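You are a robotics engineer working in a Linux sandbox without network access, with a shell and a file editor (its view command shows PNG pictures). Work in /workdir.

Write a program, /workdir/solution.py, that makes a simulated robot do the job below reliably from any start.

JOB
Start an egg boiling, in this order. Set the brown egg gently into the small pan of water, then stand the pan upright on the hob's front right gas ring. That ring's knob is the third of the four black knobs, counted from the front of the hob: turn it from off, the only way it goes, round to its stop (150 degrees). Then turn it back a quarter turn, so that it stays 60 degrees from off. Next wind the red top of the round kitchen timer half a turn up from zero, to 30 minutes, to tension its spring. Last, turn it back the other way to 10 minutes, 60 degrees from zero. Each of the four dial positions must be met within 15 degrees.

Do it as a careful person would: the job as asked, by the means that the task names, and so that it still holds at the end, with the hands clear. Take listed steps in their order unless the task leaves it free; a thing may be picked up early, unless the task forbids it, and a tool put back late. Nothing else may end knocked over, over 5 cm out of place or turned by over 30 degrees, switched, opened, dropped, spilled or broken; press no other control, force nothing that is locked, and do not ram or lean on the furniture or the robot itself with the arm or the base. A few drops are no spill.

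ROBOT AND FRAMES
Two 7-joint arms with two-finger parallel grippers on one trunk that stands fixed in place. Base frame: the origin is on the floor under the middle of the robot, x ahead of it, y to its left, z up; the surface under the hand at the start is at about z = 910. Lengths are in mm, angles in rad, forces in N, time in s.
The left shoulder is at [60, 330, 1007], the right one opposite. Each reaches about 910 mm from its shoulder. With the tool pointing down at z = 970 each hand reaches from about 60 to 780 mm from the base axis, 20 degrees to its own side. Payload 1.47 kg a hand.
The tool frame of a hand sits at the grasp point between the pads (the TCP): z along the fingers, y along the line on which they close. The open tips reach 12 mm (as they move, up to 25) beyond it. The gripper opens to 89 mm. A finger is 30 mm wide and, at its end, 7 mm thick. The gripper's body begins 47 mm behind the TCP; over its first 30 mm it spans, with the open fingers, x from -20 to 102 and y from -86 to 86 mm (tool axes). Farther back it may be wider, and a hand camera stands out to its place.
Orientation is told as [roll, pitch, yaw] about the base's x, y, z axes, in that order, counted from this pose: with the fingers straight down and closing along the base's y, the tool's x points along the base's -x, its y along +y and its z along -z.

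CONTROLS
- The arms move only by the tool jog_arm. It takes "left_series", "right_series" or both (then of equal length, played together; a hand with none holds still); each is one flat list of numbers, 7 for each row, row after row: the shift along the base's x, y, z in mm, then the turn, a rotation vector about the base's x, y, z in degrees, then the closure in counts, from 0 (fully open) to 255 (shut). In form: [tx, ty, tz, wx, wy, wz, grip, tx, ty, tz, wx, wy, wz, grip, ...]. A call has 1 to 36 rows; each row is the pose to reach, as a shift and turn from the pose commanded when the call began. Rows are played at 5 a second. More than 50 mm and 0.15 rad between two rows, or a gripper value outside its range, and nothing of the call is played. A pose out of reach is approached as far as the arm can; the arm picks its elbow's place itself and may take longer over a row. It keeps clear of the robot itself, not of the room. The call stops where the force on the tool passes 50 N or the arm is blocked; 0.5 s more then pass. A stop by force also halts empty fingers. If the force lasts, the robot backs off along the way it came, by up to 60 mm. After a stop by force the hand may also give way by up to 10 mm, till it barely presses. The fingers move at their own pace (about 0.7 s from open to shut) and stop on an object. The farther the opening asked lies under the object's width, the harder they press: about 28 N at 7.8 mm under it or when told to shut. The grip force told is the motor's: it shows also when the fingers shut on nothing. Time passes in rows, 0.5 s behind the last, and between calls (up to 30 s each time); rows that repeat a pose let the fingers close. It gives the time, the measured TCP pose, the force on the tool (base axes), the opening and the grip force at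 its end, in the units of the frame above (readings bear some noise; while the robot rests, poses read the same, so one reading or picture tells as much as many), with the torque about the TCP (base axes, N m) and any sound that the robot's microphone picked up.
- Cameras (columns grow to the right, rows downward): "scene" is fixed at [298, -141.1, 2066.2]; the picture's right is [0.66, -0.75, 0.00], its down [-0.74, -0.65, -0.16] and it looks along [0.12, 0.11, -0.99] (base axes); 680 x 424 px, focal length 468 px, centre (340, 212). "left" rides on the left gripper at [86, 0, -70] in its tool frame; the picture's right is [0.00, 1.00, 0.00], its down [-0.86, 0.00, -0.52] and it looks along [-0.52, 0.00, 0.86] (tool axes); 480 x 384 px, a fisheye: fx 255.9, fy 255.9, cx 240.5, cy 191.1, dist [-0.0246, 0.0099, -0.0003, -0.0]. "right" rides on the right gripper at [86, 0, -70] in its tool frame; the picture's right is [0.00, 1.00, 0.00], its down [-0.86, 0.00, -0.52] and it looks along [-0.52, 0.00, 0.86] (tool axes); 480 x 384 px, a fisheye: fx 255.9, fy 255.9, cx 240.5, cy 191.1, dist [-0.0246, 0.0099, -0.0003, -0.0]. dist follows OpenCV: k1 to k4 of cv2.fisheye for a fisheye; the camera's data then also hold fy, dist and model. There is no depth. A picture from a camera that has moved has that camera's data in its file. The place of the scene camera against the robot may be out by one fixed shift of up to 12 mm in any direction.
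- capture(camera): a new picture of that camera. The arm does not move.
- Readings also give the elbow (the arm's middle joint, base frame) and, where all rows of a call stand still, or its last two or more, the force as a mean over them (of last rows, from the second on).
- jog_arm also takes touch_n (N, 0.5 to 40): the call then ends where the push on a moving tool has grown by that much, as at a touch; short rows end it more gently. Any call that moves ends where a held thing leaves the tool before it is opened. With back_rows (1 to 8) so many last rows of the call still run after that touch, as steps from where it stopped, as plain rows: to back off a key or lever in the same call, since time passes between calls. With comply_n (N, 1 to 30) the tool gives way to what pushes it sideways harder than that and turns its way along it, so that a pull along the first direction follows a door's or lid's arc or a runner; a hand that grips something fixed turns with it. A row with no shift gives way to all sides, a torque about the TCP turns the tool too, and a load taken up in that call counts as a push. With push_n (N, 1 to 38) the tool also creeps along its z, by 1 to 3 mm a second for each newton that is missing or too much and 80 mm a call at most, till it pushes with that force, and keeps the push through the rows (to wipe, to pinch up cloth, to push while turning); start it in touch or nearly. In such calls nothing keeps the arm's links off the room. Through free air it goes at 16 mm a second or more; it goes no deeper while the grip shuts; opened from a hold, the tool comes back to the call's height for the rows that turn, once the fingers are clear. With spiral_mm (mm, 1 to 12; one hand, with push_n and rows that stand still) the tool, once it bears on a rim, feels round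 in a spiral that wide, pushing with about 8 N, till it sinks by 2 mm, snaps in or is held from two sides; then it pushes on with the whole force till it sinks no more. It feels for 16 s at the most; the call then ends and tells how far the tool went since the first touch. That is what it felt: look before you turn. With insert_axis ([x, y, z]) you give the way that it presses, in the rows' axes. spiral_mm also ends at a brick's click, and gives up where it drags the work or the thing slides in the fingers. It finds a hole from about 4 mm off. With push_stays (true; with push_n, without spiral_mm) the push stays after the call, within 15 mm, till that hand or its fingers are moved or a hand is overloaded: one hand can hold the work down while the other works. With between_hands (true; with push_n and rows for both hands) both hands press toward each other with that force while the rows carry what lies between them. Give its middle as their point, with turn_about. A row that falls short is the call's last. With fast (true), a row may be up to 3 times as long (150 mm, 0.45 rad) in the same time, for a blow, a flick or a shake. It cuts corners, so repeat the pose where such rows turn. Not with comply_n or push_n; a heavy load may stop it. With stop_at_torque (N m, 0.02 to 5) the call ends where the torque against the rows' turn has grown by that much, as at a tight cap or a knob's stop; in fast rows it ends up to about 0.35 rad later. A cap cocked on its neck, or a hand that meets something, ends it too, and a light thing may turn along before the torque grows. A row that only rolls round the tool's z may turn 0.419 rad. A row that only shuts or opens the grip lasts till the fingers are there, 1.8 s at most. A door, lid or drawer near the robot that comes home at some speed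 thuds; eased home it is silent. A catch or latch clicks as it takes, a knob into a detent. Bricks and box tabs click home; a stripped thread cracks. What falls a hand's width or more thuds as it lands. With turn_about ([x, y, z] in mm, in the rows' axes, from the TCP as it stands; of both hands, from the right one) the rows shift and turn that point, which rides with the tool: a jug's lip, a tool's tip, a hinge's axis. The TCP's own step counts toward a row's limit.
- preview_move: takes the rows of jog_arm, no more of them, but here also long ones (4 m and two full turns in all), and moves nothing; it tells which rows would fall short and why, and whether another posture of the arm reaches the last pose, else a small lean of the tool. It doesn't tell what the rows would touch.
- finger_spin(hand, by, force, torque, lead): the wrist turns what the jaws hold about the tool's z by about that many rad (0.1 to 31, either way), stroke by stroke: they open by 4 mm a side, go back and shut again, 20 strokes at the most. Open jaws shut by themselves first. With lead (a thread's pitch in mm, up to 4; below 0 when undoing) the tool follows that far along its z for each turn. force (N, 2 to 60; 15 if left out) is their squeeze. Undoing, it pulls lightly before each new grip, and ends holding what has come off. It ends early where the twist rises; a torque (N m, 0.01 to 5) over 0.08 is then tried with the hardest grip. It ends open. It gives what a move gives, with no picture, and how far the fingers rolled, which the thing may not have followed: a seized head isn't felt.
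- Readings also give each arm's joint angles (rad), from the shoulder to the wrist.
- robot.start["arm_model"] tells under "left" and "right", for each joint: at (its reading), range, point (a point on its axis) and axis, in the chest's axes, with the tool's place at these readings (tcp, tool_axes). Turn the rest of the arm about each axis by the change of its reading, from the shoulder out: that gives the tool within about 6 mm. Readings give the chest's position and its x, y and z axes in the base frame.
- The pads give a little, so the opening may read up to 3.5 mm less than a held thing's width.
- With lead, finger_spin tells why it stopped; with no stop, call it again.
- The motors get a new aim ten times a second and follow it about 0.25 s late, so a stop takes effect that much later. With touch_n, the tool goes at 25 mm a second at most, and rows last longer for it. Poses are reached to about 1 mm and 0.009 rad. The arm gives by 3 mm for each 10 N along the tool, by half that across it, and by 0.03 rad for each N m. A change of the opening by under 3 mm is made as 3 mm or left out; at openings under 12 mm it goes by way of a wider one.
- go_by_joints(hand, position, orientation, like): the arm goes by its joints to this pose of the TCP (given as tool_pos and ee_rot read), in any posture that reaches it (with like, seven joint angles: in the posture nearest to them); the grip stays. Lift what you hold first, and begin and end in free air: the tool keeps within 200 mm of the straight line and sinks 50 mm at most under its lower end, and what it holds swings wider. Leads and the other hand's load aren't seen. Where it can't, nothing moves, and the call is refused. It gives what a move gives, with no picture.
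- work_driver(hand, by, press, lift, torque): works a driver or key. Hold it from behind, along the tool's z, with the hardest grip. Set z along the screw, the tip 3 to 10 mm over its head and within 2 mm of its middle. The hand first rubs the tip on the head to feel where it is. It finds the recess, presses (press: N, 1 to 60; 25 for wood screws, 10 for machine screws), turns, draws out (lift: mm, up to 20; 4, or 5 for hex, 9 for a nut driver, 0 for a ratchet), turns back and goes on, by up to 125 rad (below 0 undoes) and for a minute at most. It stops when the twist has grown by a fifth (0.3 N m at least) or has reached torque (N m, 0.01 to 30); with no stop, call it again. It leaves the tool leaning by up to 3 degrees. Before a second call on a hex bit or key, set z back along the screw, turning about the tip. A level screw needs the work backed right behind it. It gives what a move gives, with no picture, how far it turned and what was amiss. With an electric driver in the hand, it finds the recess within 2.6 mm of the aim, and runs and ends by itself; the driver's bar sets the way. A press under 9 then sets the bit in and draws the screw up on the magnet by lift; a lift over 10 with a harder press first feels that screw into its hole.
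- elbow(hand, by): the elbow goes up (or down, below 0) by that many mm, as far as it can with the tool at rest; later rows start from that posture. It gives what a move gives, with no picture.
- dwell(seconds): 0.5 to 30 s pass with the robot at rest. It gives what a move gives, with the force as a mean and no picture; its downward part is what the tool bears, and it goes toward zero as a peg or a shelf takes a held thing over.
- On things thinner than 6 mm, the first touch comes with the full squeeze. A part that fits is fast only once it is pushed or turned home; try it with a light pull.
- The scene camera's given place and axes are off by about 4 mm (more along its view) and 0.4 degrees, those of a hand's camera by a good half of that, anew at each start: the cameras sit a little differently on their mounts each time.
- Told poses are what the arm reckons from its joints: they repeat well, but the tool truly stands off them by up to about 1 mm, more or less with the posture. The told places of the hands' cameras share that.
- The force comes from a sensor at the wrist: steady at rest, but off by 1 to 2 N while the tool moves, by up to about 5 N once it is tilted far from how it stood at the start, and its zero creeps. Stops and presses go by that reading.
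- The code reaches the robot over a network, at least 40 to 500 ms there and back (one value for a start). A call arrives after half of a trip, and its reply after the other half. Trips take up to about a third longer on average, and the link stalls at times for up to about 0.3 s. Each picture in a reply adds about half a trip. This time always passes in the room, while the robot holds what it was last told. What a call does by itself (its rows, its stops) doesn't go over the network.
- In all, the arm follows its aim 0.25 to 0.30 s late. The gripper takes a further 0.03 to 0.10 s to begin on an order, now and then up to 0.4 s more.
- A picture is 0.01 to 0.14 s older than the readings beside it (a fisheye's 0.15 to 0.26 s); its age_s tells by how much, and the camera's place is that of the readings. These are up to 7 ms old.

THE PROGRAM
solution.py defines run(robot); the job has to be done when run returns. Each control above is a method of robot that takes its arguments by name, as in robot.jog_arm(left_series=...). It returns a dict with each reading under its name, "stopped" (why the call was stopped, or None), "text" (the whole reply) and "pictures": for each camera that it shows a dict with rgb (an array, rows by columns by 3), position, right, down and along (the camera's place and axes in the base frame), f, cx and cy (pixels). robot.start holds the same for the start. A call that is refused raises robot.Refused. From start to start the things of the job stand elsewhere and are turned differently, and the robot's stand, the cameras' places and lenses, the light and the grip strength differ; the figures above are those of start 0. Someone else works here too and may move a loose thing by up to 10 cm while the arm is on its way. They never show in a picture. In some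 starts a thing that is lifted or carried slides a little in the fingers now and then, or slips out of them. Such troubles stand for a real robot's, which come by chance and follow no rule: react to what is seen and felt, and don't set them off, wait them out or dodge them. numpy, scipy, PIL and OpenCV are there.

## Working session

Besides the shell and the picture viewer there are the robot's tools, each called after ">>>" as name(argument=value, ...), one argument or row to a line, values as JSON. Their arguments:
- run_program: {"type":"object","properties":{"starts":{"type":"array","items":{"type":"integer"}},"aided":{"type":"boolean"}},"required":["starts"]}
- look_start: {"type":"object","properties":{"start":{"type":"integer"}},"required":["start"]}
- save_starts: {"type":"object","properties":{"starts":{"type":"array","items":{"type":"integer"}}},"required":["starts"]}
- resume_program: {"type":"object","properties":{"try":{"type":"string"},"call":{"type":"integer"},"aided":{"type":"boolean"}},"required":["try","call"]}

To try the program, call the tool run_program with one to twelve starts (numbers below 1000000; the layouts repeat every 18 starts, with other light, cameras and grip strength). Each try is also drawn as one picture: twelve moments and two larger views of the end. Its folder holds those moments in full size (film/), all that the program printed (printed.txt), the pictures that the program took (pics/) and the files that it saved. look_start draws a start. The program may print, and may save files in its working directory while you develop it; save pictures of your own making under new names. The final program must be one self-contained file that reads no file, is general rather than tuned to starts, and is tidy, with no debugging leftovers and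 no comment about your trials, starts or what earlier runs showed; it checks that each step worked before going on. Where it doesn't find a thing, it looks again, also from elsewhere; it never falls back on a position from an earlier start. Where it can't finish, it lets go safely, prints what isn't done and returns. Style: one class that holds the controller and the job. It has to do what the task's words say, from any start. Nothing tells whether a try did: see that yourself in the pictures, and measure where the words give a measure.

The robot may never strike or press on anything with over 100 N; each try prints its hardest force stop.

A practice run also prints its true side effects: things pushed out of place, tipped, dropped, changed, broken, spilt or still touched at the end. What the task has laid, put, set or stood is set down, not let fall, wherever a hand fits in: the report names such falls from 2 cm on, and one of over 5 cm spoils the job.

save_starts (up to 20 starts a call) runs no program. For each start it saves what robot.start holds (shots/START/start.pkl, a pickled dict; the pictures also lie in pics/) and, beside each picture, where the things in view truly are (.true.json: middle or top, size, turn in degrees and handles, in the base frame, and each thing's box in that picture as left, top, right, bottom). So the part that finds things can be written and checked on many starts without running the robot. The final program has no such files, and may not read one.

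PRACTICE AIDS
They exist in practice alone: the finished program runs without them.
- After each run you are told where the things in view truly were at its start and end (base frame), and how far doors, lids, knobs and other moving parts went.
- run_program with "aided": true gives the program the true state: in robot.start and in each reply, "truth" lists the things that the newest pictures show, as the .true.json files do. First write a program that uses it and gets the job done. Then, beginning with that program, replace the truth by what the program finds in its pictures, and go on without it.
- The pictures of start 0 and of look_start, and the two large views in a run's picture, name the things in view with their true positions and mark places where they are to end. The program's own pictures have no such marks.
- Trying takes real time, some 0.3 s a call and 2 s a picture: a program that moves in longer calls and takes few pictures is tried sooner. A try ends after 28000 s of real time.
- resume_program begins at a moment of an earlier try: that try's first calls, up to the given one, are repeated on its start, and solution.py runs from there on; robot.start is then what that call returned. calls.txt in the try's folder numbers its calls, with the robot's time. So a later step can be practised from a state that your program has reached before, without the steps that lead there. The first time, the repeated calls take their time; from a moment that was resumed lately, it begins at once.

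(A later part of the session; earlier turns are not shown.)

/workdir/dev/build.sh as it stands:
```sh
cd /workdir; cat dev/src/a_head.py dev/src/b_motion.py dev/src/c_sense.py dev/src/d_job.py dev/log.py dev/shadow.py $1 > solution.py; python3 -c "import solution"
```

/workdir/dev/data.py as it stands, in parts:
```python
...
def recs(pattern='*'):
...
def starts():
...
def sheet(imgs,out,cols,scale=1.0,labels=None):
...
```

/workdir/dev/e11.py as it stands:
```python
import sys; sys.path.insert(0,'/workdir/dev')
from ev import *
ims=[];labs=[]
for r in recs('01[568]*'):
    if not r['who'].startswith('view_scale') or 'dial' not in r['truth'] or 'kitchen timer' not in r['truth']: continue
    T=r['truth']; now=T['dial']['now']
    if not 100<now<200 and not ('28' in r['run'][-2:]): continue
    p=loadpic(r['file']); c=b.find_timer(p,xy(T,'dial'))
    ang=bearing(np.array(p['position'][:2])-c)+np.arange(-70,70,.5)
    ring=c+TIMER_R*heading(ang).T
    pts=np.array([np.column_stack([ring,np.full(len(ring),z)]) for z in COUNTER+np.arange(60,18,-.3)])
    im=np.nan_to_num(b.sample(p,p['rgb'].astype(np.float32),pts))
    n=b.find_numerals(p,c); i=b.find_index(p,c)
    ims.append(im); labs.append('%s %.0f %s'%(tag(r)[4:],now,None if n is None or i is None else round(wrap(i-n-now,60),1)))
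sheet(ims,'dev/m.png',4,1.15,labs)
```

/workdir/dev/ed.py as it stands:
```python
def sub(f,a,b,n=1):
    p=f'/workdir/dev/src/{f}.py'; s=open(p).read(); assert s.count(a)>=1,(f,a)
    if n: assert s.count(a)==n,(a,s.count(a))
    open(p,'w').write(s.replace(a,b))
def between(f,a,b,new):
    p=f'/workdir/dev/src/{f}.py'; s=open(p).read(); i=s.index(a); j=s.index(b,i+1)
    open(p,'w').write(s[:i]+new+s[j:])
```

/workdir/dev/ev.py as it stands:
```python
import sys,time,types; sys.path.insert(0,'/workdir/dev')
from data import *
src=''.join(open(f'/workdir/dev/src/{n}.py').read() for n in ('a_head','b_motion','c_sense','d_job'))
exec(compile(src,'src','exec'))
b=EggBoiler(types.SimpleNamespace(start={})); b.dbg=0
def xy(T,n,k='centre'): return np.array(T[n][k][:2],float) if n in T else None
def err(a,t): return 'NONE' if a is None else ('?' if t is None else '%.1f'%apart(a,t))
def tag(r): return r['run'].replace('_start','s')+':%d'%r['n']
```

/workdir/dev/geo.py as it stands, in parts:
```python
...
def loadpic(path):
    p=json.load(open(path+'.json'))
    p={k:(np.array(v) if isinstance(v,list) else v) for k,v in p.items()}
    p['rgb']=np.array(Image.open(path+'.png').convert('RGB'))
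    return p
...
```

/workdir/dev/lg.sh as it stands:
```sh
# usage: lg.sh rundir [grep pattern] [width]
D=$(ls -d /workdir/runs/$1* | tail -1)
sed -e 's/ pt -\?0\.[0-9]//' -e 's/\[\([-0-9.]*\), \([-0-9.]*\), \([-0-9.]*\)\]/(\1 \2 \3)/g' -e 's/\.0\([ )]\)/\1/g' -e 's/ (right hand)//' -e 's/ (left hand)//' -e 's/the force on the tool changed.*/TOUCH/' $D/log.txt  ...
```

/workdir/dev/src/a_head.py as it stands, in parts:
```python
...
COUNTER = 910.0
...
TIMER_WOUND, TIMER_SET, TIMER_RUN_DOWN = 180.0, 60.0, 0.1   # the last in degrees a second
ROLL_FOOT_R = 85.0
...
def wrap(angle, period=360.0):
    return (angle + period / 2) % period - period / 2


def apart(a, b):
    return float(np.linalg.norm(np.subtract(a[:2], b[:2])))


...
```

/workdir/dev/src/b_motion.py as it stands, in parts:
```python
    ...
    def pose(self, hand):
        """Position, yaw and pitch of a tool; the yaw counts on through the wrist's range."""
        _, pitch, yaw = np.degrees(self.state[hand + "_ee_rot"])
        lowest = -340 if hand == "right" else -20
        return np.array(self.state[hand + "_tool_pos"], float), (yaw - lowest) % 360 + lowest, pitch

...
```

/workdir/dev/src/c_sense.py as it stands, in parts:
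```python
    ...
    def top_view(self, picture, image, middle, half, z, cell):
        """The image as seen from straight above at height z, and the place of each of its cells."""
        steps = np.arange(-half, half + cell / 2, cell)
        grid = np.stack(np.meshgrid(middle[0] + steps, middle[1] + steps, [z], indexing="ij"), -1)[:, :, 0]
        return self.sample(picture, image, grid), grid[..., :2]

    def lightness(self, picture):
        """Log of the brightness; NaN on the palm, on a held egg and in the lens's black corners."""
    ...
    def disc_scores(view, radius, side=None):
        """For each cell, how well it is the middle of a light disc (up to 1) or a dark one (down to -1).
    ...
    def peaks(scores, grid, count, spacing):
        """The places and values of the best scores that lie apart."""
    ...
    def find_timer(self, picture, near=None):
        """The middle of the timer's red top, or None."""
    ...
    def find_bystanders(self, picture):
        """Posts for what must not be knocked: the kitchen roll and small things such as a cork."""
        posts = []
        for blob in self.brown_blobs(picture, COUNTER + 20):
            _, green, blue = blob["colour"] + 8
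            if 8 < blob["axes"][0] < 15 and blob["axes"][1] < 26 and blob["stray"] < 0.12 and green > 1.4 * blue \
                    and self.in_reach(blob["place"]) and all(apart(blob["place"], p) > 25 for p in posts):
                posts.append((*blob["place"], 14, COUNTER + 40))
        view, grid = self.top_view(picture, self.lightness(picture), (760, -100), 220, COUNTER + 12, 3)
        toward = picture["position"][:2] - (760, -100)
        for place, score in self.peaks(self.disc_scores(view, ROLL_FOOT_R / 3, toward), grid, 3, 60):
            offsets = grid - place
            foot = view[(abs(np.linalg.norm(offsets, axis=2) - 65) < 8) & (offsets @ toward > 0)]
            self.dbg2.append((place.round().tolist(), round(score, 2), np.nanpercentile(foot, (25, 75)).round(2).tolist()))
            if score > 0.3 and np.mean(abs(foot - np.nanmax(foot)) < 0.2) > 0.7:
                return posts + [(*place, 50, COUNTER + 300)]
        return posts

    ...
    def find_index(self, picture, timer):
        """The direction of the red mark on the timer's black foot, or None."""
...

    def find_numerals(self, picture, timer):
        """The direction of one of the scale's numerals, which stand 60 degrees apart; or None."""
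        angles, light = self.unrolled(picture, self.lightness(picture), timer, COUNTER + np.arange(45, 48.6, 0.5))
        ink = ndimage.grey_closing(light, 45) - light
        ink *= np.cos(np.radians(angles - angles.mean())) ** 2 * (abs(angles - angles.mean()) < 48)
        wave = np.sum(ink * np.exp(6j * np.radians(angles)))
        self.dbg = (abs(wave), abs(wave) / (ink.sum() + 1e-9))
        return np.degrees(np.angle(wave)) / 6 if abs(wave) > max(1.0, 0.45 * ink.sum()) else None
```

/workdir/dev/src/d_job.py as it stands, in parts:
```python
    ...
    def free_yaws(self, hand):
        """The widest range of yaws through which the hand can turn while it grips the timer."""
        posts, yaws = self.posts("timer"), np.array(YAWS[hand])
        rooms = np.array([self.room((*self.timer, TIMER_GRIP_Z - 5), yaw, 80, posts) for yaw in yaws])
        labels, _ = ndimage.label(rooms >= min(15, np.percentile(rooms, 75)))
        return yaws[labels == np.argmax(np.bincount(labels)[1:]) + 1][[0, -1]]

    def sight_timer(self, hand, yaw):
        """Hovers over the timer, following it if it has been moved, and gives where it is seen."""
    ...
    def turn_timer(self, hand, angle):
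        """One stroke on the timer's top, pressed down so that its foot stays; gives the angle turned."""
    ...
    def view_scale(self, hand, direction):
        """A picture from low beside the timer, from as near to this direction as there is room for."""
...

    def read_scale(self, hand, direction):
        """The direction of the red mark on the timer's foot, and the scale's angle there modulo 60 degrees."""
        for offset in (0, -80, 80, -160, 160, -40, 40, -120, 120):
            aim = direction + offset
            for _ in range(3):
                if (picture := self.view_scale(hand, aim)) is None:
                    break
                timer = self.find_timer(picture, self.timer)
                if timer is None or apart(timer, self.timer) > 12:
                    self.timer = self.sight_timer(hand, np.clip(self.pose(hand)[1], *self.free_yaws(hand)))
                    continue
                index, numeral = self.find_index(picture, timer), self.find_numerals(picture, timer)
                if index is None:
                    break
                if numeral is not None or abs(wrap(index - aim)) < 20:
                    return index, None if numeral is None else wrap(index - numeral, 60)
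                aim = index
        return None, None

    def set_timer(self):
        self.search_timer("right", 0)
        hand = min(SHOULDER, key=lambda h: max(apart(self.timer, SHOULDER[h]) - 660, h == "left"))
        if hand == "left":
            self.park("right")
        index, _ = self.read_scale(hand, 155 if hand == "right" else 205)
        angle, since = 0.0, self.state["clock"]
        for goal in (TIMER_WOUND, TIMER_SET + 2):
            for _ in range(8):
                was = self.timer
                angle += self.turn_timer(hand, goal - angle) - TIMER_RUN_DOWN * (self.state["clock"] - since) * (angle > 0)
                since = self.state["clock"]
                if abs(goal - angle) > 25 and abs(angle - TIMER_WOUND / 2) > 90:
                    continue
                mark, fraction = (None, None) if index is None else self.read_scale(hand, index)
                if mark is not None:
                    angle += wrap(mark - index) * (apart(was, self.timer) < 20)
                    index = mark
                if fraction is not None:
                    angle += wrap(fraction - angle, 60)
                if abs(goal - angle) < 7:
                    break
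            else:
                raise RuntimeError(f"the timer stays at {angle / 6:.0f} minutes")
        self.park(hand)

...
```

```bash
cd /workdir; cat > dev/e16.py <<'E'
import sys; sys.path.insert(0,'/workdir/dev')
from ev import *
ims=[]
for r in starts()[::2]+recs(sys.argv[1]):
    T=r['truth']; w=r['who'].split('<')[0]
    if w!='survey_counter': continue
    p=loadpic(r['file']); 
    view, grid = b.top_view(p, b.lightness(p), (760, -100), 220, COUNTER + 12, 3)
    toward = np.array(p["position"][:2]) - (760, -100); o=[]
    for place, score in b.peaks(b.disc_scores(view, ROLL_FOOT_R / 3, toward), grid, 3, 60):
        offsets = grid - place; d=np.linalg.norm(offsets, axis=2)
        foot = view[(abs(d - 65) < 8) & (offsets @ toward > 0)]
        o.append('%s %.2f %.2f %.2f'%(place.astype(int),score,np.mean(abs(foot - np.nanmax(foot)) < 0.2),np.mean(foot>np.nanpercentile(view,97)-0.35)))
    if tag(r).startswith(('shot0','shot3','shot8','016s18','016s19','018s23')): print(tag(r),o)
    if tag(r).startswith(('shot0','016s18')): ims.append(p['rgb'])
sheet(ims,'dev/m.png',3,0.8)
E
python3 dev/e16.py '01[68]*'
```

```text
shot0:0 ['[738  10] 0.43 0.61 0.61', '[ 885 -203] 0.30 0.54 0.19', '[ 585 -203] 0.24 0.34 0.31']
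shot3:0 ['[747 -38] 0.53 0.94 0.96', '[ 627 -260] 0.40 0.15 0.12', '[ 888 -251] 0.29 0.51 0.26']
shot8:0 ['[738  10] 0.46 0.74 0.75', '[ 885 -203] 0.31 0.68 0.31', '[ 627 -176] 0.23 0.25 0.34']
016s18:2 ['[738   7] 0.45 0.69 0.69', '[ 882 -203] 0.29 1.00 1.00', '[ 585 -203] 0.23 0.37 0.54']
016s18:19 ['[735   7] 0.46 0.69 0.71', '[ 879 -203] 0.30 0.96 0.98', '[810  -5] 0.23 0.82 0.83']
016s19:2 ['[795 -35] 0.72 0.89 1.00', '[ 732 -218] 0.27 0.01 0.01', '[ 684 -104] 0.23 0.05 0.00']
016s19:21 ['[792 -35] 0.72 0.92 1.00', '[ 936 -254] 0.30 0.68 0.29', '[ 684 -104] 0.24 0.03 0.01']
018s23:2 ['[750 -86] 0.65 1.00 1.00', '[ 672 -110] 0.22 0.18 0.00', '[ 891 -311] 0.20 0.96 0.50']
018s23:19 ['[750 -86] 0.65 1.00 1.00', '[ 672 -113] 0.22 0.08 0.02', '[ 687 -173] 0.21 0.05 0.09']
```

View /workdir/dev/m.png

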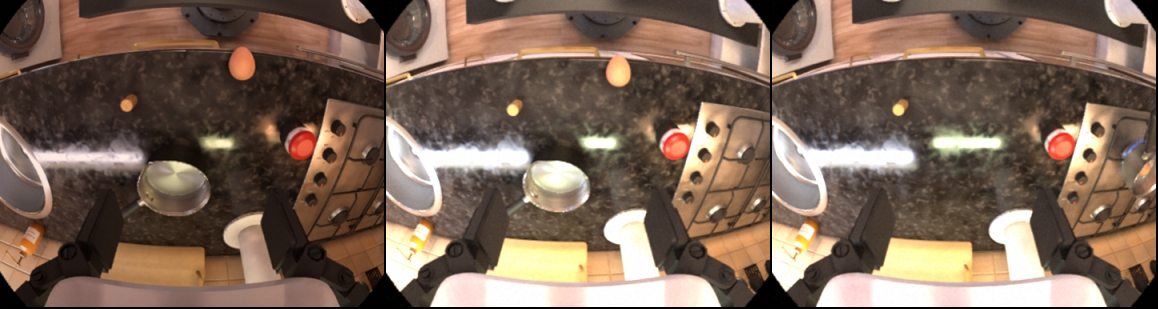

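```bash
cd /workdir; python3 - <<'E'
import sys; sys.path.insert(0,'/workdir/dev')
from ed import *
sub('c_sense','if score > 0.3 and np.mean(abs(foot - np.nanmax(foot)) < 0.2) > 0.7:','if score > 0.35 and np.mean(abs(foot - np.nanmax(foot)) < 0.2) > 0.5:')
sub('c_sense','''            self.dbg2.append((place.round().tolist(), round(score, 2), np.nanpercentile(foot, (25, 75)).round(2).tolist()))
''','')
between('c_sense','    def find_numerals','ZZZ' if 0 else '        angles, light','''    def find_numerals(self, picture, timer):
        """The direction of one of the scale's numerals, which stand 60 degrees apart; or None."""
''')
sub('c_sense','''        self.dbg = (abs(wave), abs(wave) / (ink.sum() + 1e-9))
        return np.degrees(np.angle(wave)) / 6 if abs(wave) > max(1.0, 0.45 * ink.sum()) else None
''','''        self.dbg = (abs(wave), abs(wave) / (ink.sum() + 1e-9), angles[np.argmax(ink)] - angles.mean())
        if abs(wave) < max(1.0, 0.45 * ink.sum()) or abs(angles[np.argmax(ink)] - angles.mean()) > 41:
            return None
        return np.degrees(np.angle(wave)) / 6
''')
between('d_job','    def read_scale','    def set_timer','''    def find_marks(self, hand, direction):
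        """The directions of the red mark and of a numeral, as seen from that side; None for either unseen."""
        for _ in range(3):
            if (picture := self.view_scale(hand, direction)) is None:
                break
            timer = self.find_timer(picture, self.timer)
            if timer is not None and apart(timer, self.timer) < 12:
                return self.find_index(picture, timer), self.find_numerals(picture, timer)
            self.timer = self.sight_timer(hand, np.clip(self.pose(hand)[1], *self.free_yaws(hand)))
        return None, None

    def read_scale(self, hand, direction):
        """The direction of the red mark on the timer's foot, and the scale's angle there modulo 60 degrees.

        It is viewed from beside the mark, since the scale has no numeral at 30 minutes.
        """
        for offset in (28, -52, 108, -132, 188, -12, 68, -92, 148):
            mark, numeral = self.find_marks(hand, direction + offset)
            if mark is None:
                continue
            for aside in (-28, 28):
                if numeral is None:
                    again, numeral = self.find_marks(hand, mark + aside)
                    mark = mark if again is None else again
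            return mark, None if numeral is None else wrap(mark - numeral, 60)
        return None, None

''')
sub('d_job','155 if hand == "right" else 205','135 if hand == "right" else 185')
E
grep -n "def set_timer" -A 28 dev/src/d_job.py | head -40; python3 dev/e11.py
```

```text
512:    def set_timer(self):
513-        self.search_timer("right", 0)
514-        hand = min(SHOULDER, key=lambda h: max(apart(self.timer, SHOULDER[h]) - 660, h == "left"))
515-        if hand == "left":
516-            self.park("right")
517-        index, _ = self.read_scale(hand, 135 if hand == "right" else 185)
518-        angle, since = 0.0, self.state["clock"]
519-        for goal in (TIMER_WOUND, TIMER_SET + 2):
520-            for _ in range(8):
521-                was = self.timer
522-                angle += self.turn_timer(hand, goal - angle) - TIMER_RUN_DOWN * (self.state["clock"] - since) * (angle > 0)
523-                since = self.state["clock"]
524-                if abs(goal - angle) > 25 and abs(angle - TIMER_WOUND / 2) > 90:
525-                    continue
526-                mark, fraction = (None, None) if index is None else self.read_scale(hand, index)
527-                if mark is not None:
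528-                    angle += wrap(mark - index) * (apart(was, self.timer) < 20)
529-                    index = mark
530-                if fraction is not None:
531-                    angle += wrap(fraction - angle, 60)
532-                if abs(goal - angle) < 7:
533-                    break
534-            else:
535-                raise RuntimeError(f"the timer stays at {angle / 6:.0f} minutes")
536-        self.park(hand)
537-
538-    # ------------------------------------------------------------------ the job
539-
540-    def give_up(self):
```

```bash
cd /workdir; python3 - <<'E'
import sys; sys.path.insert(0,'/workdir/dev')
from ed import *
sub('d_job','''                angle += self.turn_timer(hand, goal - angle) - TIMER_RUN_DOWN * (self.state["clock"] - since) * (angle > 0)
                since = self.state["clock"]
                if abs(goal - angle) > 25 and abs(angle - TIMER_WOUND / 2) > 90:
                    continue
''','''                turned = self.turn_timer(hand, goal - angle)
                angle = max(angle - TIMER_RUN_DOWN * (self.state["clock"] - since), 0) + turned
                since = self.state["clock"]
''')
E
sh dev/build.sh
```

```text
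(no output)
```

>>> run_program(
  starts=[29,30,31,33,34,35],
)

```text
start 29: the program ran to its end; ended at 189 s after 104 calls; force stops 0; side effects: none; picture: runs/019_start29/film.png
truly, at the start (base frame, mm): egg middle [306.0, -225.0, 929.0], turned -11.0 degrees; milk pan top [540.0, -230.0, 915.0], turned -90.0 degrees; milk pan middle [536.0, -305.0, 959.0], turned -90.0 degrees; front right gas ring top [480.0, 280.0, 953.0], turned -90.0 degrees; front right hob knob middle [550.0, 112.0, 929.0], turned to 0.0 degrees (shut 0.0, open 150.0); dial middle [510.0, -32.0, 958.0], turned to 0.0 degrees (shut 0.0, open 355.0); kitchen timer middle [510.0, -32.0, 927.0], turned -78.0 degrees; cork middle [370.0, -320.0, 928.0], turned -90.0 degrees; front left hob knob middle [410.0, 112.0, 929.0], turned to 0.0 degrees (shut 0.0, open 150.0); back left hob knob middle [480.0, 112.0, 929.0], turned to 0.0 degrees (shut 0.0, open 150.0); hood light button middle [417.0, 353.0, 1640.0], slid to -0.0 (shut 0.0, open 2.0); kitchen roll middle [750.0, -33.0, 1042.0], turned -90.0 degrees; hood high speed button middle [417.0, 373.0, 1640.0], slid to -0.0 (shut 0.0, open 2.0)
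truly, at the end (base frame, mm): egg middle [481.0, 279.0, 977.0], turned -61.0 degrees; milk pan top [484.0, 273.0, 958.0], turned -145.0 degrees; milk pan middle [420.0, 233.0, 1002.0], turned -145.0 degrees; front right gas ring top [480.0, 280.0, 953.0], turned -90.0 degrees; front right hob knob middle [550.0, 112.0, 929.0], turned to 60.6 degrees (shut 0.0, open 150.0); dial middle [509.0, -33.0, 958.0], turned to 62.0 degrees (shut 0.0, open 355.0); cork middle [370.0, -320.0, 928.0], turned -90.0 degrees; left pan support middle [600.0, 525.0, 935.0], turned -90.0 degrees; air fryer timer dial middle [478.0, 885.0, 1140.0], turned to 0.0 degrees (shut 0.0, open 270.0); kitchen timer middle [509.0, -33.0, 927.0], turned -79.0 degrees; right pan support middle [600.0, 280.0, 935.0], turned -90.0 degrees
truly, parts that move: front right hob knob turns from 0 (shut) to 150 (open) degrees: 0 at the start, 0 to 149.2 on the way, 60.6 at the end; dial turns from 0 (shut) to 355 (open) degrees: 0 at the start, 0 to 178.9 on the way, 62 at the end; front left hob knob turns from 0 (shut) to 150 (open) degrees: 0 at the start, 0 to 0 on the way, 0 at the end; back left hob knob turns from 0 (shut) to 150 (open) degrees: 0 at the start, 0 to 0 on the way, 0 at the end; hood light button slides from 0 (shut) to 2 (open) mm: -0 at the start, -0 to -0 on the way, -0 at the end; hood high speed button slides from 0 (shut) to 2 (open) mm: -0 at the start, -0 to -0 on the way, -0 at the end; oven temperature dial turns from 0 (shut) to 250 (open) degrees: 0 at the start, 0 to 0 on the way, 0 at the end; back right hob knob turns from 0 (shut) to 150 (open) degrees: 0 at the start, 0 to 0 on the way, 0 at the end
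Done: the egg is in the pan on the ring, the gas is on and the timer runs.

start 30: the program ran to its end; ended at 245 s after 129 calls; force stops 0; side effects: hen egg broken; spilled 4 ml or g; something was spilt; picture: runs/019_start30/film.png
truly, at the start (base frame, mm): egg middle [406.0, -225.0, 929.0], turned 90.0 degrees; milk pan top [566.0, -216.0, 915.0], turned -80.0 degrees; milk pan middle [575.0, -290.0, 959.0], turned -80.0 degrees; front right gas ring top [530.0, 280.0, 953.0], turned -90.0 degrees; front right hob knob middle [600.0, 112.0, 929.0], turned to 0.0 degrees (shut 0.0, open 150.0); dial middle [394.0, -31.0, 958.0], turned to 0.0 degrees (shut 0.0, open 355.0); kitchen timer middle [394.0, -31.0, 927.0], turned 78.0 degrees; cork middle [420.0, -320.0, 928.0], turned -90.0 degrees; front left hob knob middle [460.0, 112.0, 929.0], turned to 0.0 degrees (shut 0.0, open 150.0); back left hob knob middle [530.0, 112.0, 929.0], turned to 0.0 degrees (shut 0.0, open 150.0); oven temperature dial middle [340.0, 265.0, 819.0], turned to 0.0 degrees (shut 0.0, open 250.0); right pan support middle [650.0, 280.0, 935.0], turned -90.0 degrees; back right hob knob middle [670.0, 112.0, 929.0], turned to 0.0 degrees (shut 0.0, open 150.0)
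truly, at the end (base frame, mm): milk pan top [531.0, 278.0, 958.0], turned -145.0 degrees; milk pan middle [468.0, 237.0, 1002.0], turned -145.0 degrees; front right gas ring top [530.0, 280.0, 953.0], turned -90.0 degrees; front right hob knob middle [600.0, 112.0, 929.0], turned to 60.0 degrees (shut 0.0, open 150.0); dial middle [392.0, -33.0, 958.0], turned to 60.5 degrees (shut 0.0, open 355.0); cork middle [420.0, -320.0, 928.0], turned -90.0 degrees; kitchen timer middle [392.0, -33.0, 927.0], turned 79.0 degrees; left pan support middle [650.0, 525.0, 935.0], turned -90.0 degrees; air fryer timer dial middle [528.0, 885.0, 1140.0], turned to 0.0 degrees (shut 0.0, open 270.0)
truly, parts that move: front right hob knob turns from 0 (shut) to 150 (open) degrees: 0 at the start, 0 to 149.2 on the way, 60 at the end; dial turns from 0 (shut) to 355 (open) degrees: 0 at the start, 0 to 180.4 on the way, 60.5 at the end; front left hob knob turns from 0 (shut) to 150 (open) degrees: 0 at the start, 0 to 0 on the way, 0 at the end; back left hob knob turns from 0 (shut) to 150 (open) degrees: 0 at the start, 0 to 0 on the way, 0 at the end; oven temperature dial turns from 0 (shut) to 250 (open) degrees: 0 at the start, 0 to 0 on the way, 0 at the end; back right hob knob turns from 0 (shut) to 150 (open) degrees: 0 at the start, 0 to 0 on the way, 0 at the end; oven function dial turns from 0 (shut) to 160 (open) degrees: 45 at the start, 45 to 45 on the way, 45 at the end; dishwasher door turns from 0 (shut) to 88 (open) degrees: -0 at the start, -0 to -0 on the way, -0 at the end
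Done: the egg is in the pan on the ring, the gas is on and the timer runs.

start 31: the simulator could not run this start; take another

start 33: the program ran to its end; ended at 237 s after 111 calls; force stops 0; side effects: none; picture: runs/019_start33/film.png
truly, at the start (base frame, mm): egg middle [356.0, -119.0, 929.0], turned -139.0 degrees; milk pan top [624.0, -252.0, 915.0], turned -178.0 degrees; milk pan middle [549.0, -251.0, 959.0], turned -178.0 degrees; front right gas ring top [480.0, 280.0, 953.0], turned -90.0 degrees; front right hob knob middle [550.0, 112.0, 929.0], turned to 0.0 degrees (shut 0.0, open 150.0); dial middle [432.0, -31.0, 958.0], turned to 0.0 degrees (shut 0.0, open 355.0); cork middle [370.0, -320.0, 928.0], turned -90.0 degrees; kitchen timer middle [432.0, -31.0, 927.0], turned 86.0 degrees; front left hob knob middle [410.0, 112.0, 929.0], turned to 0.0 degrees (shut 0.0, open 150.0); back left hob knob middle [480.0, 112.0, 929.0], turned to 0.0 degrees (shut 0.0, open 150.0)
truly, at the end (base frame, mm): egg middle [465.0, 278.0, 977.0], turned -109.0 degrees; milk pan top [482.0, 282.0, 958.0], turned -146.0 degrees; milk pan middle [418.0, 243.0, 1002.0], turned -146.0 degrees; front right gas ring top [480.0, 280.0, 953.0], turned -90.0 degrees; front right hob knob middle [550.0, 112.0, 929.0], turned to 60.1 degrees (shut 0.0, open 150.0); dial middle [431.0, -30.0, 958.0], turned to 58.0 degrees (shut 0.0, open 355.0); cork middle [370.0, -320.0, 928.0], turned -90.0 degrees; left pan support middle [600.0, 525.0, 935.0], turned -90.0 degrees; kitchen timer middle [431.0, -30.0, 927.0], turned 86.0 degrees; air fryer timer dial middle [478.0, 885.0, 1140.0], turned to 0.0 degrees (shut 0.0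, open 270.0); right pan support middle [600.0, 280.0, 935.0], turned -90.0 degrees
truly, parts that move: front right hob knob turns from 0 (shut) to 150 (open) degrees: 0 at the start, 0 to 150 on the way, 60.1 at the end; dial turns from 0 (shut) to 355 (open) degrees: 0 at the start, 0 to 178.5 on the way, 58 at the end; front left hob knob turns from 0 (shut) to 150 (open) degrees: 0 at the start, 0 to 0 on the way, 0 at the end; back left hob knob turns from 0 (shut) to 150 (open) degrees: 0 at the start, 0 to 0 on the way, 0 at the end; back right hob knob turns from 0 (shut) to 150 (open) degrees: 0 at the start, 0 to 0 on the way, 0 at the end; dishwasher door turns from 0 (shut) to 88 (open) degrees: -0 at the start, -0 to -0 on the way, -0 at the end; air fryer timer dial turns from 0 (shut) to 270 (open) degrees: 0 at the start, 0 to 0 on the way, 0 at the end
Done: the egg is in the pan on the ring, the gas is on and the timer runs.

start 34: the program ran to its end; ended at 212 s after 106 calls; force stops 0; side effects: none; picture: runs/019_start34/film.png
truly, at the start (base frame, mm): egg middle [442.0, -167.0, 931.0], turned -105.0 degrees; milk pan top [590.0, -280.0, 915.0], turned -90.0 degrees; milk pan middle [586.0, -355.0, 959.0], turned -90.0 degrees; front right gas ring top [530.0, 230.0, 953.0], turned -90.0 degrees; front right hob knob middle [600.0, 62.0, 929.0], turned to 0.0 degrees (shut 0.0, open 150.0); dial middle [406.0, -124.0, 958.0], turned to 0.0 degrees (shut 0.0, open 355.0); kitchen timer middle [406.0, -124.0, 927.0], turned -60.0 degrees; cork middle [420.0, -370.0, 928.0], turned -90.0 degrees; front left hob knob middle [460.0, 62.0, 929.0], turned to 0.0 degrees (shut 0.0, open 150.0); back left hob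 knob middle [530.0, 62.0, 929.0], turned to 0.0 degrees (shut 0.0, open 150.0); oven temperature dial middle [340.0, 215.0, 819.0], turned to 0.0 degrees (shut 0.0, open 250.0)
truly, at the end (base frame, mm): egg middle [538.0, 241.0, 977.0], turned -166.0 degrees; milk pan top [535.0, 233.0, 958.0], turned -145.0 degrees; milk pan middle [471.0, 193.0, 1002.0], turned -145.0 degrees; front right gas ring top [530.0, 230.0, 953.0], turned -90.0 degrees; front right hob knob middle [600.0, 62.0, 929.0], turned to 60.7 degrees (shut 0.0, open 150.0); dial middle [401.0, -128.0, 958.0], turned to 63.3 degrees (shut 0.0, open 355.0); cork middle [420.0, -370.0, 928.0], turned -90.0 degrees; kitchen timer middle [401.0, -128.0, 927.0], turned -61.0 degrees; air fryer timer dial middle [528.0, 835.0, 1140.0], turned to 0.0 degrees (shut 0.0, open 270.0); left pan support middle [650.0, 475.0, 935.0], turned -90.0 degrees
truly, parts that move: front right hob knob turns from 0 (shut) to 150 (open) degrees: 0 at the start, 0 to 149.9 on the way, 60.7 at the end; dial turns from 0 (shut) to 355 (open) degrees: 0 at the start, 0 to 177.7 on the way, 63.3 at the end; front left hob knob turns from 0 (shut) to 150 (open) degrees: 0 at the start, 0 to 0 on the way, 0 at the end; back left hob knob turns from 0 (shut) to 150 (open) degrees: 0 at the start, 0 to 0 on the way, 0 at the end; oven temperature dial turns from 0 (shut) to 250 (open) degrees: 0 at the start, 0 to 0 on the way, 0 at the end; oven function dial turns from 0 (shut) to 160 (open) degrees: 45 at the start, 45 to 45 on the way, 45 at the end; back right hob knob turns from 0 (shut) to 150 (open) degrees: 0 at the start, 0 to 0 on the way, 0 at the end; air fryer timer dial turns from 0 (shut) to 270 (open)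 degrees: 0 at the start, 0 to 0 on the way, 0 at the end
Done: the egg is in the pan on the ring, the gas is on and the timer runs.

start 35: the program ran to its end; ended at 197 s after 106 calls; force stops 0; side effects: none; picture: runs/019_start35/film.png
truly, at the start (base frame, mm): egg middle [397.0, -139.0, 930.0], turned 160.0 degrees; milk pan top [564.0, -196.0, 915.0], turned -89.0 degrees; milk pan middle [562.0, -271.0, 959.0], turned -89.0 degrees; front right gas ring top [530.0, 280.0, 953.0], turned -90.0 degrees; front right hob knob middle [600.0, 112.0, 929.0], turned to 0.0 degrees (shut 0.0, open 150.0); dial middle [430.0, -237.0, 958.0], turned to 0.0 degrees (shut 0.0, open 355.0); front left hob knob middle [460.0, 112.0, 929.0], turned to 0.0 degrees (shut 0.0, open 150.0); kitchen timer middle [430.0, -237.0, 927.0], turned 177.0 degrees; cork middle [420.0, -320.0, 928.0], turned -90.0 degrees; back left hob knob middle [530.0, 112.0, 929.0], turned to 0.0 degrees (shut 0.0, open 150.0)
truly, at the end (base frame, mm): egg middle [541.0, 262.0, 977.0], turned 106.0 degrees; milk pan top [533.0, 277.0, 958.0], turned -145.0 degrees; milk pan middle [470.0, 236.0, 1002.0], turned -145.0 degrees; front right gas ring top [530.0, 280.0, 953.0], turned -90.0 degrees; front right hob knob middle [600.0, 112.0, 929.0], turned to 60.6 degrees (shut 0.0, open 150.0); dial middle [428.0, -237.0, 958.0], turned to 58.5 degrees (shut 0.0, open 355.0); cork middle [420.0, -320.0, 928.0], turned -90.0 degrees; kitchen timer middle [428.0, -237.0, 927.0], turned 177.0 degrees; left pan support middle [650.0, 525.0, 935.0], turned -90.0 degrees; air fryer timer dial middle [528.0, 885.0, 1140.0], turned to 0.0 degrees (shut 0.0, open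 270.0)
truly, parts that move: front right hob knob turns from 0 (shut) to 150 (open) degrees: 0 at the start, 0 to 149.7 on the way, 60.6 at the end; dial turns from 0 (shut) to 355 (open) degrees: 0 at the start, 0 to 174 on the way, 58.5 at the end; front left hob knob turns from 0 (shut) to 150 (open) degrees: 0 at the start, 0 to 0 on the way, 0 at the end; back left hob knob turns from 0 (shut) to 150 (open) degrees: 0 at the start, 0 to 0 on the way, 0 at the end; oven temperature dial turns from 0 (shut) to 250 (open) degrees: 0 at the start, 0 to 0 on the way, 0 at the end; back right hob knob turns from 0 (shut) to 150 (open) degrees: 0 at the start, 0 to 0 on the way, 0 at the end; oven function dial turns from 0 (shut) to 160 (open) degrees: 45 at the start, 45 to 45 on the way, 45 at the end; air fryer timer dial turns from 0 (shut) to 270 (open) degrees: 0 at the start, 0 to 0 on the way, 0 at the end
Done: the egg is in the pan on the ring, the gas is on and the timer runs.
```

```bash
cd /workdir; sh dev/lg.sh 019_start30 . 215 | head -90
```

```text
 1.1 l go<<genexpr><travel n2 p (339.3 189.8 1200.2) y -0.2 F (-0.3 0.1 -0.1) M (-0.01 -0.04 0.01) w 88.7/89 gf 0 {'fast': False} 
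 LOOK 1 survey_hob
 SEE find_knobs [[460.0, 108.0], [530.0, 108.0], [600.0, 108.0], [670.0, 108.0]] dbg 0.57
 SEE find_burner [530.5, 276.5] dbg 0.43
 4.9 l go<<genexpr><travel n13 p (300.5 519.9 1169.7) y 60.4 F (-0.3 -0.4 -0.1) M (0.06 -0.06 0) w 88.7/89 gf 0 {'fast': False} 
 6.3 r go<<genexpr><travel n3 p (340.2 -149.9 1220.7) y -0.1 F (0 0 -0.1) M (-0.01 -0.01 0) w 88.7/89 gf 0 {'fast': False} 
 LOOK 2 survey_counter<egg_into_pan
 SEE find_bystanders [[416.9, -318.0, 14.0, 950.0], [792.0, -35.0, 50.0, 1210.0]] dbg None
 SEE find_timer [392.5, -29.6] dbg None
 SEE find_pan [[563.5, -214.6], -82.0] dbg 0.72
 SEE find_egg [[400.2, -222.7], -177.0] dbg [[23.2, 26.6], 0.03, 0.22]
 11.5 r go<<genexpr><travel n18 p (524.8 -223.1 1089.3) y -167.1 pt 29.9 F (-0.1 -0.1 0) M (0.01 -0.02 0.01) w 88.7/89 gf 0 {'fast': True} 
 LOOK 3 look_into_pan<egg_into_pan
 SEE find_pan [[565.6, -215.6], -81.0] dbg 0.77
 SEE find_egg None dbg None
 SEE egg_grasp (-25 66.5 29.6) dbg None
 16.2 r go<<genexpr><travel n16 p (399.4 -222.5 1048.4) y -24.7 F (-0.1 0.3 -0.2) M (-0.03 -0.01 -0.01) w 66.7/66 gf 0 {'fast': True} 
 LOOK 4 pick_egg<egg_into_pan
 SEE find_egg [[402.3, -224.0], -177.2] dbg [[22.7, 26.4], 0.02, 0.24]
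 SEE find_timer [395.2, -29.6] dbg None
 SEE egg_grasp (-25 66.4 28.4) dbg None
 SEE egg_grasp (-25 66.4 28.4) dbg None
 17.8 r go<pick_egg<egg_into_pan n2 p (402.9 -223.8 1035.8) y -25.3 F (-0.1 -0.1 -0.1) M (0.01 -0.01 0) w 66.7/66 gf 0 {'fast': False} 
 22.4 r feel_down<pick_egg<egg_into_pan n19 p (402.6 -224.3 940.8) y -25.3 F (-0.1 0.1 -0.1) M (-0.01 -0.01 0) w 66.7/66 gf 0 {'touch_n': 4} 
 LOOK 5 pick_egg<egg_into_pan
 SEE find_egg [[401.7, -224.7], 179.4] dbg [[21.9, 24.6], 0.01, 0.2]
 25.1 r hold<fingers<pick_egg n3 p (402.5 -224.2 940.9) y -25.3 F (0 0.1 -0.1) M (0 0.01 0) w 45.5/40 gf 17 
 27.6 r go<carry<set_egg_in_pan n9 p (403 -224.3 1047.7) y -25.2 F (0 0.1 -0.6) M (-0.01 0.01 0) w 45.5/40 gf 16 {'fast': False} 
 30.6 r go<carry<set_egg_in_pan n11 p (564.9 -216 1048.3) y -34.9 F (0.1 -0.1 -0.7) M (0.01 0.01 0) w 45.5/40 gf 16 {'fast': False} 
 LOOK 6 set_egg_in_pan<egg_into_pan
 SEE find_pan [[566.1, -215.7], -81.0] dbg 0.67
 32.5 r go<carry<set_egg_in_pan n2 p (566.4 -215.8 1037.6) y -34.9 F (-0.2 -0.2 -0.7) M (0.03 -0.03 0) w 45.5/40 gf 16 {'fast': False} 
 36.3 r feel_down<set_egg_in_pan<egg_into_pan n15 p (566.2 -215 962.8) y -34.9 F (0 -0.3 -0.5) M (0.04 0.01 0) w 45.5/40 gf 17 {'touch_n': 4} 
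 38.9 r feel_down<set_down<set_egg_in_pan n9 p (566.7 -215.7 946) y -34.9 F (0.1 0 0.5) M (0 0.02 0) w 45.5/40 gf 17 {'touch_n': 2} stopped in row 9: TOUCH
 40 r feel_down<set_down<set_egg_in_pan n2 p (566.8 -215.7 946) y -34.9 F (-0.2 0.1 0.3) M (-0.01 -0.01 0) w 45.5/40 gf 17 {'touch_n': 2} stopped in row 2: TOUCH
 41.6 r hold<fingers<let_go n3 p (566.9 -215.7 946.1) y -34.9 F (0 0.1 0.2) M (-0.01 0 0) w 57.7/58 gf 0 
 44 r go<rise<let_go n8 p (566.3 -215.7 1048.1) y -34.9 F (-0.2 -0.1 -0.2) M (0.02 -0.02 0) w 57.7/58 gf 0 {'fast': False} 
 46 r go<<genexpr><travel n6 p (436.6 -215.9 1057.6) y -34.8 F (-0.1 0.2 0) M (-0.03 -0.01 0) w 88.7/89 gf 0 {'fast': False} 
 49.8 r go<<genexpr><travel n15 p (396.8 -223.9 1090.2) y -167.3 pt 29.9 F (-0.1 0 -0.1) M (0.01 -0.01 0.02) w 88.7/89 gf 0 {'fast': True} 
 51.8 r go<<genexpr><travel n6 p (527.8 -224.7 1089.8) y -167.3 pt 29.8 F (-0.2 -0.1 0) M (0.01 -0.03 0.02) w 88.7/89 gf 0 {'fast': False} 
 LOOK 7 look_into_pan<egg_into_pan
 SEE find_pan [[565.1, -215.7], -80.0] dbg 0.77
 SEE find_egg [[567.3, -215.2], 172.1] dbg [[21.5, 26.7], 0.03, 0.27]
 55.2 r go<<genexpr><travel n10 p (582.4 -318 1050.5) y -79.9 pt 30 F (-0.1 -0.3 -0.4) M (0.06 -0.01 -0.01) w 51.6/52 gf 0 {'fast': True} 
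 LOOK 8 over_handle<pick_pan<pan_onto_ring
 SEE find_pan [[566.9, -215.5], -80.0] dbg 0.83
 57 r go<over_handle<pick_pan n2 p (585.3 -317.8 1039.6) y -80 pt 30 F (-0.1 -0.3 -0.2) M (0.05 -0.02 0) w 51.6/52 gf 0 {'fast': False} 
 60.2 r feel_down<pick_pan<pan_onto_ring n12 p (585.2 -318 979.8) y -80.1 pt 30 F (0.2 -0.5 -0.1) M (0.08 0.02 0.01) w 51.6/52 gf 0 {'touch_n': 4} 
 LOOK 9 pick_pan<pan_onto_ring
 SEE find_pan [[566.4, -214.7], -80.0] dbg 0.83
 63.6 r feel_down<set_down<pick_pan n9 p (585.9 -317.7 962) y -80.1 pt 29.6 F (0.1 0.3 1.4) M (-0.12 -0.03 0.03) w 51.6/52 gf 0 {'touch_n': 2.5} stopped in row 9: TOUCH
 65.1 r feel_down<set_down<pick_pan n2 p (585.6 -317.9 960.3) y -80.2 pt 29.3 F (-0.5 1.3 1.4) M (-0.16 -0.07 -0.01) w 51.6/52 gf 0 {'touch_n': 2.5} stopped in row 2: TOUCH
 66.9 r hold<fingers<pick_pan n3 p (585.6 -318.2 960) y -80.3 pt 29.4 F (0.2 -1.8 0.2) M (-0.31 -0.1 -0.01) w 24.4/0 gf 28 
 68.8 r go<carry<carry_pan n5 p (586.2 -318.2 975.6) y -80.1 pt 29.8 F (0.1 -0.3 -7.6) M (-0.56 -0.11 0.01) w 24.4/0 gf 28 {'fast': False} 
 LOOK 10 pan_in_hand<carry_pan<pan_onto_ring
 SEE find_held_pan [568.3, -218.7, 1001.1, -80.1] dbg 0.74
 71.4 r go<carry<carry_pan n8 p (585 -318.2 1047.5) y -80.5 pt 29.8 F (0.3 -0.4 -0.6) M (0.08 0.05 0.03) w 0.0/0 gf 17 {'fast': False} stopped in row 8: the held thing left the tool; the commanded pose is now the me
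 73.2 r hold<fingers<let_go n3 p (585 -318 1047.8) y -80.4 pt 29.8 F (0 -0.2 -0.5) M (0.06 0 0.01) w 51.9/52 gf 0 
 74.3 r go<rise<let_go n2 p (584.9 -318.2 1055) y -80.4 pt 29.8 F (-0.1 -0.4 -0.1) M (0.05 -0.02 0) w 51.9/52 gf 0 {'fast': False} 
 76.3 r go<<genexpr><travel n6 p (455 -318.3 1057.5) y -80.5 pt 29.9 F (0 -0.2 -0.4) M (0.06 -0.01 0.01) w 88.7/89 gf 0 {'fast': False} 
 79.1 r go<<genexpr><travel n10 p (399.2 -224.7 1090.1) y -167.3 pt 29.8 F (-0.3 -0.3 -0.3) M (0.04 -0.05 0.03) w 88.7/89 gf 0 {'fast': True} 
 81.1 r go<<genexpr><travel n6 p (528.8 -224.3 1089.9) y -167.2 pt 29.9 F (-0.1 -0.2 0) M (0.03 -0.01 0.03) w 88.7/89 gf 0 {'fast': False} 
 LOOK 11 look_into_pan<pan_onto_ring
 SEE find_pan [[568.9, -218.7], -75.0] dbg 0.76
 SEE find_egg [[565.9, -242.2], 174.7] dbg [[21.6, 28.4], 0.03, 0.23]
 83.7 r go<<genexpr><travel n6 p (397.6 -224 1090.1) y -167.2 pt 30.1 F (-0.3 0 0) M (-0.01 -0.04 0) w 51.9/52 gf 0 {'fast': False} 
 86.7 r go<<genexpr><travel n11 p (466.6 -319.5 1058.6) y -75.1 pt 29.7 F (-0.3 -0.1 -0.2) M (0.02 -0.04 -0.02) w 51.9/52 gf 0 {'fast': True} 
 88.7 r go<<genexpr><travel n6 p (595.7 -319.2 1049) y -75.1 pt 30.1 F (-0.3 -0.3 -0.2) M (0.05 -0.04 -0.02) w 51.9/52 gf 0 {'fast': False} 
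 LOOK 12 over_handle<pick_pan<pan_onto_ring
 SEE find_pan [[571.5, -219.1], -77.0] dbg 0.8
 90.4 r go<over_handle<pick_pan n2 p (595.3 -320.2 1040.5) y -77 pt 30.2 F (-0.3 -0.1 -0.5) M (0.04 -0.04 -0.02) w 51.9/52 gf 0 {'fast': False} 
 93.8 r feel_down<pick_pan<pan_onto_ring n13 p (594.7 -320.2 979.6) y -77 pt 30.2 F (-0.1 -0.4 -0.2) M (0.07 -0.02 0) w 51.9/52 gf 0 {'touch_n': 4} 
 LOOK 13 pick_pan<pan_onto_ring
 SEE find_pan [[570.9, -218.3], -76.0] dbg 0.84
 97 r feel_down<set_down<pick_pan n9 p (595.2 -320.5 963.2) y -77 pt 29.9 F (-0.6 -0.1 0.9) M (-0.04 -0.05 -0.03) w 51.9/52 gf 0 {'touch_n': 2.5} stopped in row 9: TOUCH
 98.5 r feel_down<set_down<pick_pan n3 p (595.4 -320 961.7) y -77 pt 29.6 F (-0.9 1.2 1.1) M (-0.13 -0.09 -0.03) w 51.9/52 gf 0 {'touch_n': 2.5} stopped in row 3: TOUCH
 100.4 r hold<fingers<pick_pan n3 p (594.8 -320.4 962.2) y -77 pt 30 F (-0.5 -0.1 0) M (-0.18 -0.05 0) w 24.4/0 gf 28 
 103.1 r go<carry<carry_pan n5 p (594.7 -320.2 977.6) y -76.9 pt 30.1 F (-0.1 -0.4 -7.6) M (-0.53 -0.17 -0.01) w 24.4/0 gf 28 {'fast': False} 
 LOOK 14 pan_in_hand<carry_pan<pan_onto_ring
 SEE find_held_pan [570.1, -221.9, 1000.9, -75.9] dbg 0.71
 106 r go<carry<carry_pan n8 p (594.6 -320.3 1052.3) y -76.8 pt 30.1 F (0.1 -0.7 -7.8) M (-0.48 -0.15 0) w 24.4/0 gf 28 {'fast': False} 
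 114.2 r go<carry<carry_pan n32 p (445.5 216.9 1051.7) y -145 pt 30.3 F (-0.2 -0.2 -7.5) M (-0.35 0.47 0.01) w 24.4/0 gf 28 {'fast': False} 
 LOOK 15 pan_in_hand<carry_pan<pan_onto_ring
 SEE find_held_pan [526.7, 275.5, 1075.0, -145.0] dbg 0.66
 116.4 r go<carry<carry_pan n5 p (449.8 217.2 1019.5) y -145.3 pt 30.2 F (-0.2 -0.3 -7.5) M (-0.33 0.45 0.03) w 24.4/0 gf 28 {'fast': False} 
 119.1 r feel_down<set_down<let_go n9 p (449 217.4 1004.2) y -145.4 pt 30.5 F (-0.3 -0.1 -4.3) M (-0.19 0.37 0) w 24.4/0 gf 28 {'touch_n': 4} stopped in row 9: TOUCH
 120.6 r feel_down<set_down<let_go n3 p (448.7 217 1003.9) y -145.5 pt 30.6 F (-0.3 -0.9 -3.1) M (-0.09 0.34 0.01) w 24.4/0 gf 28 {'touch_n': 4} stopped in row 3: TOUCH
 122.1 r hold<fingers<let_go n3 p (449.4 217.3 1003.9) y -145.3 pt 30.1 F (-0.6 -0.5 1.7) M (-0.06 0.07 0.02) w 51.9/52 gf 0 
 125.1 r go<rise<let_go n7 p (448.9 217.6 1087.3) y -145.2 pt 30.3 F (-0.5 -0.1 -0.1) M (0.01 -0.08 0) w 51.9/52 gf 0 {'fast': False} 
 LOOK 16 pan_onto_ring
```

View /workdir/runs/019_start30/film.png

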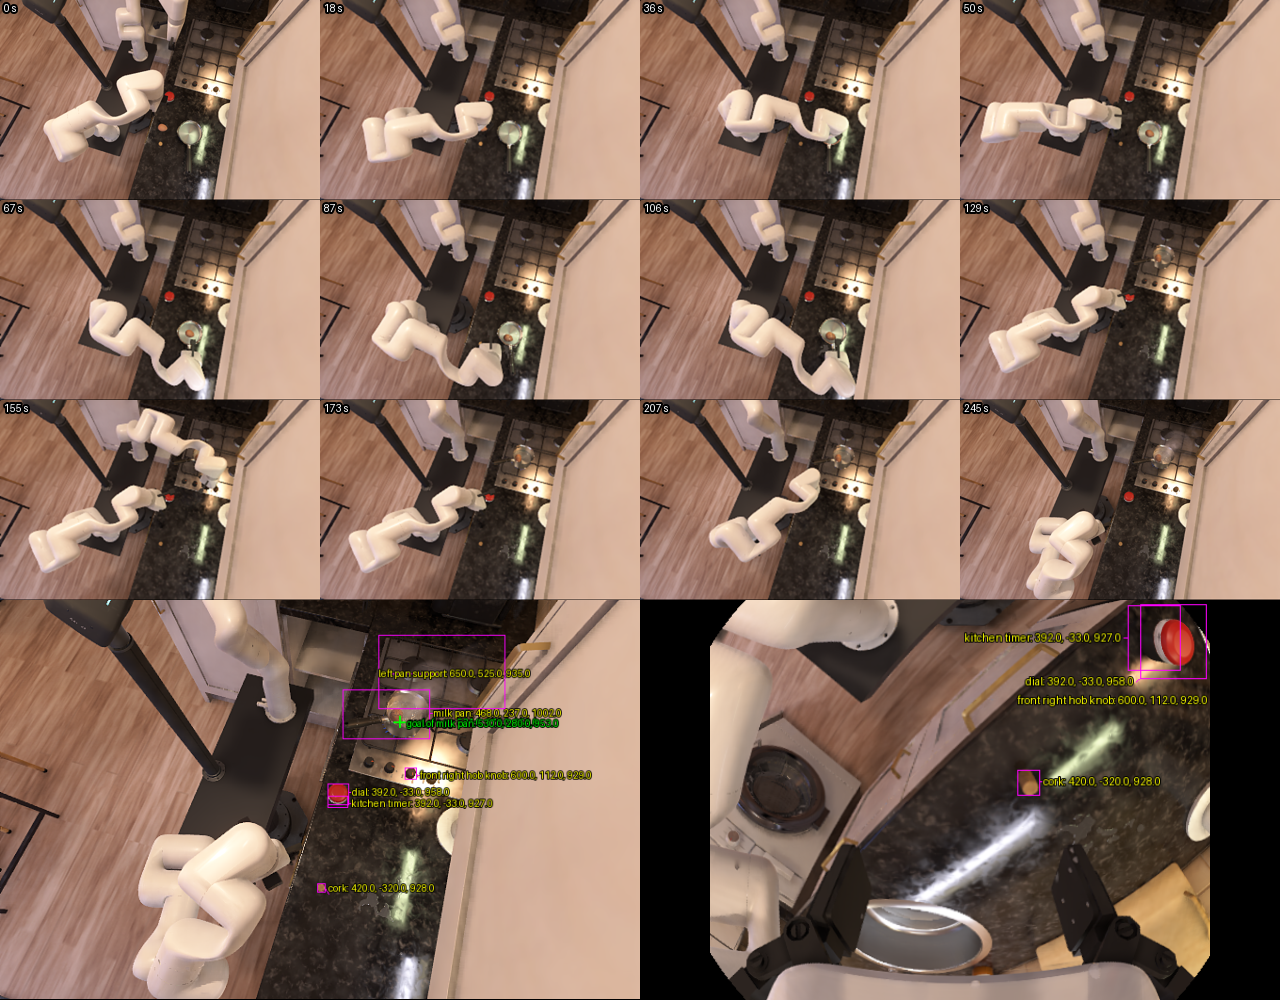

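```bash
cd /workdir; grep -n "held thing" runs/019_start30/log.txt | cut -c200-520; python3 - <<'E'
import sys; sys.path.insert(0,'/workdir/dev')
from data import *
R=recs('019_start30')
sheet([loadpic(r['file'])['rgb'] for r in R if r['n'] in (9,10,11,13,14,16)],'dev/m.png',3,0.9,[9,10,11,13,14,16])
E
python3 dev/scan.py 019
```

```text
 the held thing left the tool; the commanded pose is now the measured one ['heard: crash']
== 019_start29 25 looks
  none find_timer 4 pick_egg<egg_into_pan None
   burner 0.5 | by 2 2 | pan 0.66 0.78 0.55 0.79 0.82 0.81 0.76 | held_pan 0.74 0.66 | knob 0.66 0.62 | index 0.71 0.54 0.68 | tm [193.7, 1.89] 180.1 [-170.9, -2.87] -115.0 [-171.1, 1.1]
== 019_start30 32 looks
    71.4 r go<carry<carry_pan n8 p [585.0, -318.2, 1047.5] y -80.5 pt 29.8 F [0.3, -0.4, -0.6] M [0.08, 0.05, 0.03] w 0.0/0 gf 17 {'fast': False} stopped in row 8 (right hand): the held thing left the tool; the commanded pose is now 
  none find_index 24 view_scale<find_marks<read_scale 0.01
  none find_numerals 24 view_scale<find_marks<read_scale [0.08, 0.29, 7.5]
  none find_index 25 view_scale<find_marks<read_scale 0.02
  none find_index 26 view_scale<find_marks<read_scale 0.01
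   burner 0.43 | by 2 2 | pan 0.72 0.77 0.67 0.77 0.83 0.83 0.76 0.8 0.84 0.76 | held_pan 0.74 0.71 0.66 | knob 0.66 0.67 | index 0.84 0.77 0.77 | tm [-12.4, 1.06] 180.0 [-11.8, -0.19] -117.6 [-11.5, 0.56]
== 019_start33 28 looks
  none find_index 20 view_scale<find_marks<read_scale 0.01
  none find_numerals 20 view_scale<find_marks<read_scale [2.45, 0.86, -42.5]
  none find_index 21 view_scale<find_marks<read_scale 0.01
  none find_index 22 view_scale<find_marks<read_scale 0.02
   burner 0.47 | by 2 2 | pan 0.82 0.88 0.59 0.89 0.88 0.86 0.75 | held_pan 0.72 0.66 | knob 0.64 0.58 | index 0.87 0.85 0.8 | tm [-3.9, 0.49] 179.8 [-4.5, 0.49] -118.3 [-4.8, -1.81]
== 019_start34 25 looks
  none find_egg 5 pick_egg<egg_into_pan None
   burner 0.41 | by 2 2 | pan 0.51 0.78 0.67 0.8 0.81 0.81 0.75 | held_pan 0.74 0.53 | knob 0.64 0.56 | index 0.51 0.75 0.81 | tm [213.2, 3.5] 180.1 [-152.1, -3.5] -114.2 [-152.1, 3.4]
== 019_start35 26 looks
  none find_timer 4 pick_egg<egg_into_pan None
  none find_index 20 view_scale<find_marks<read_scale 0.02
   burner 0.45 | by 2 2 | pan 0.73 0.82 0.63 0.79 0.82 0.83 0.74 | held_pan 0.72 0.7 | knob 0.6 0.6 | index 0.82 0.77 0.76 | tm [87.2, 1.22] 179.6 [86.6, -2.48] -115.4 [86.8, -0.39]
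```

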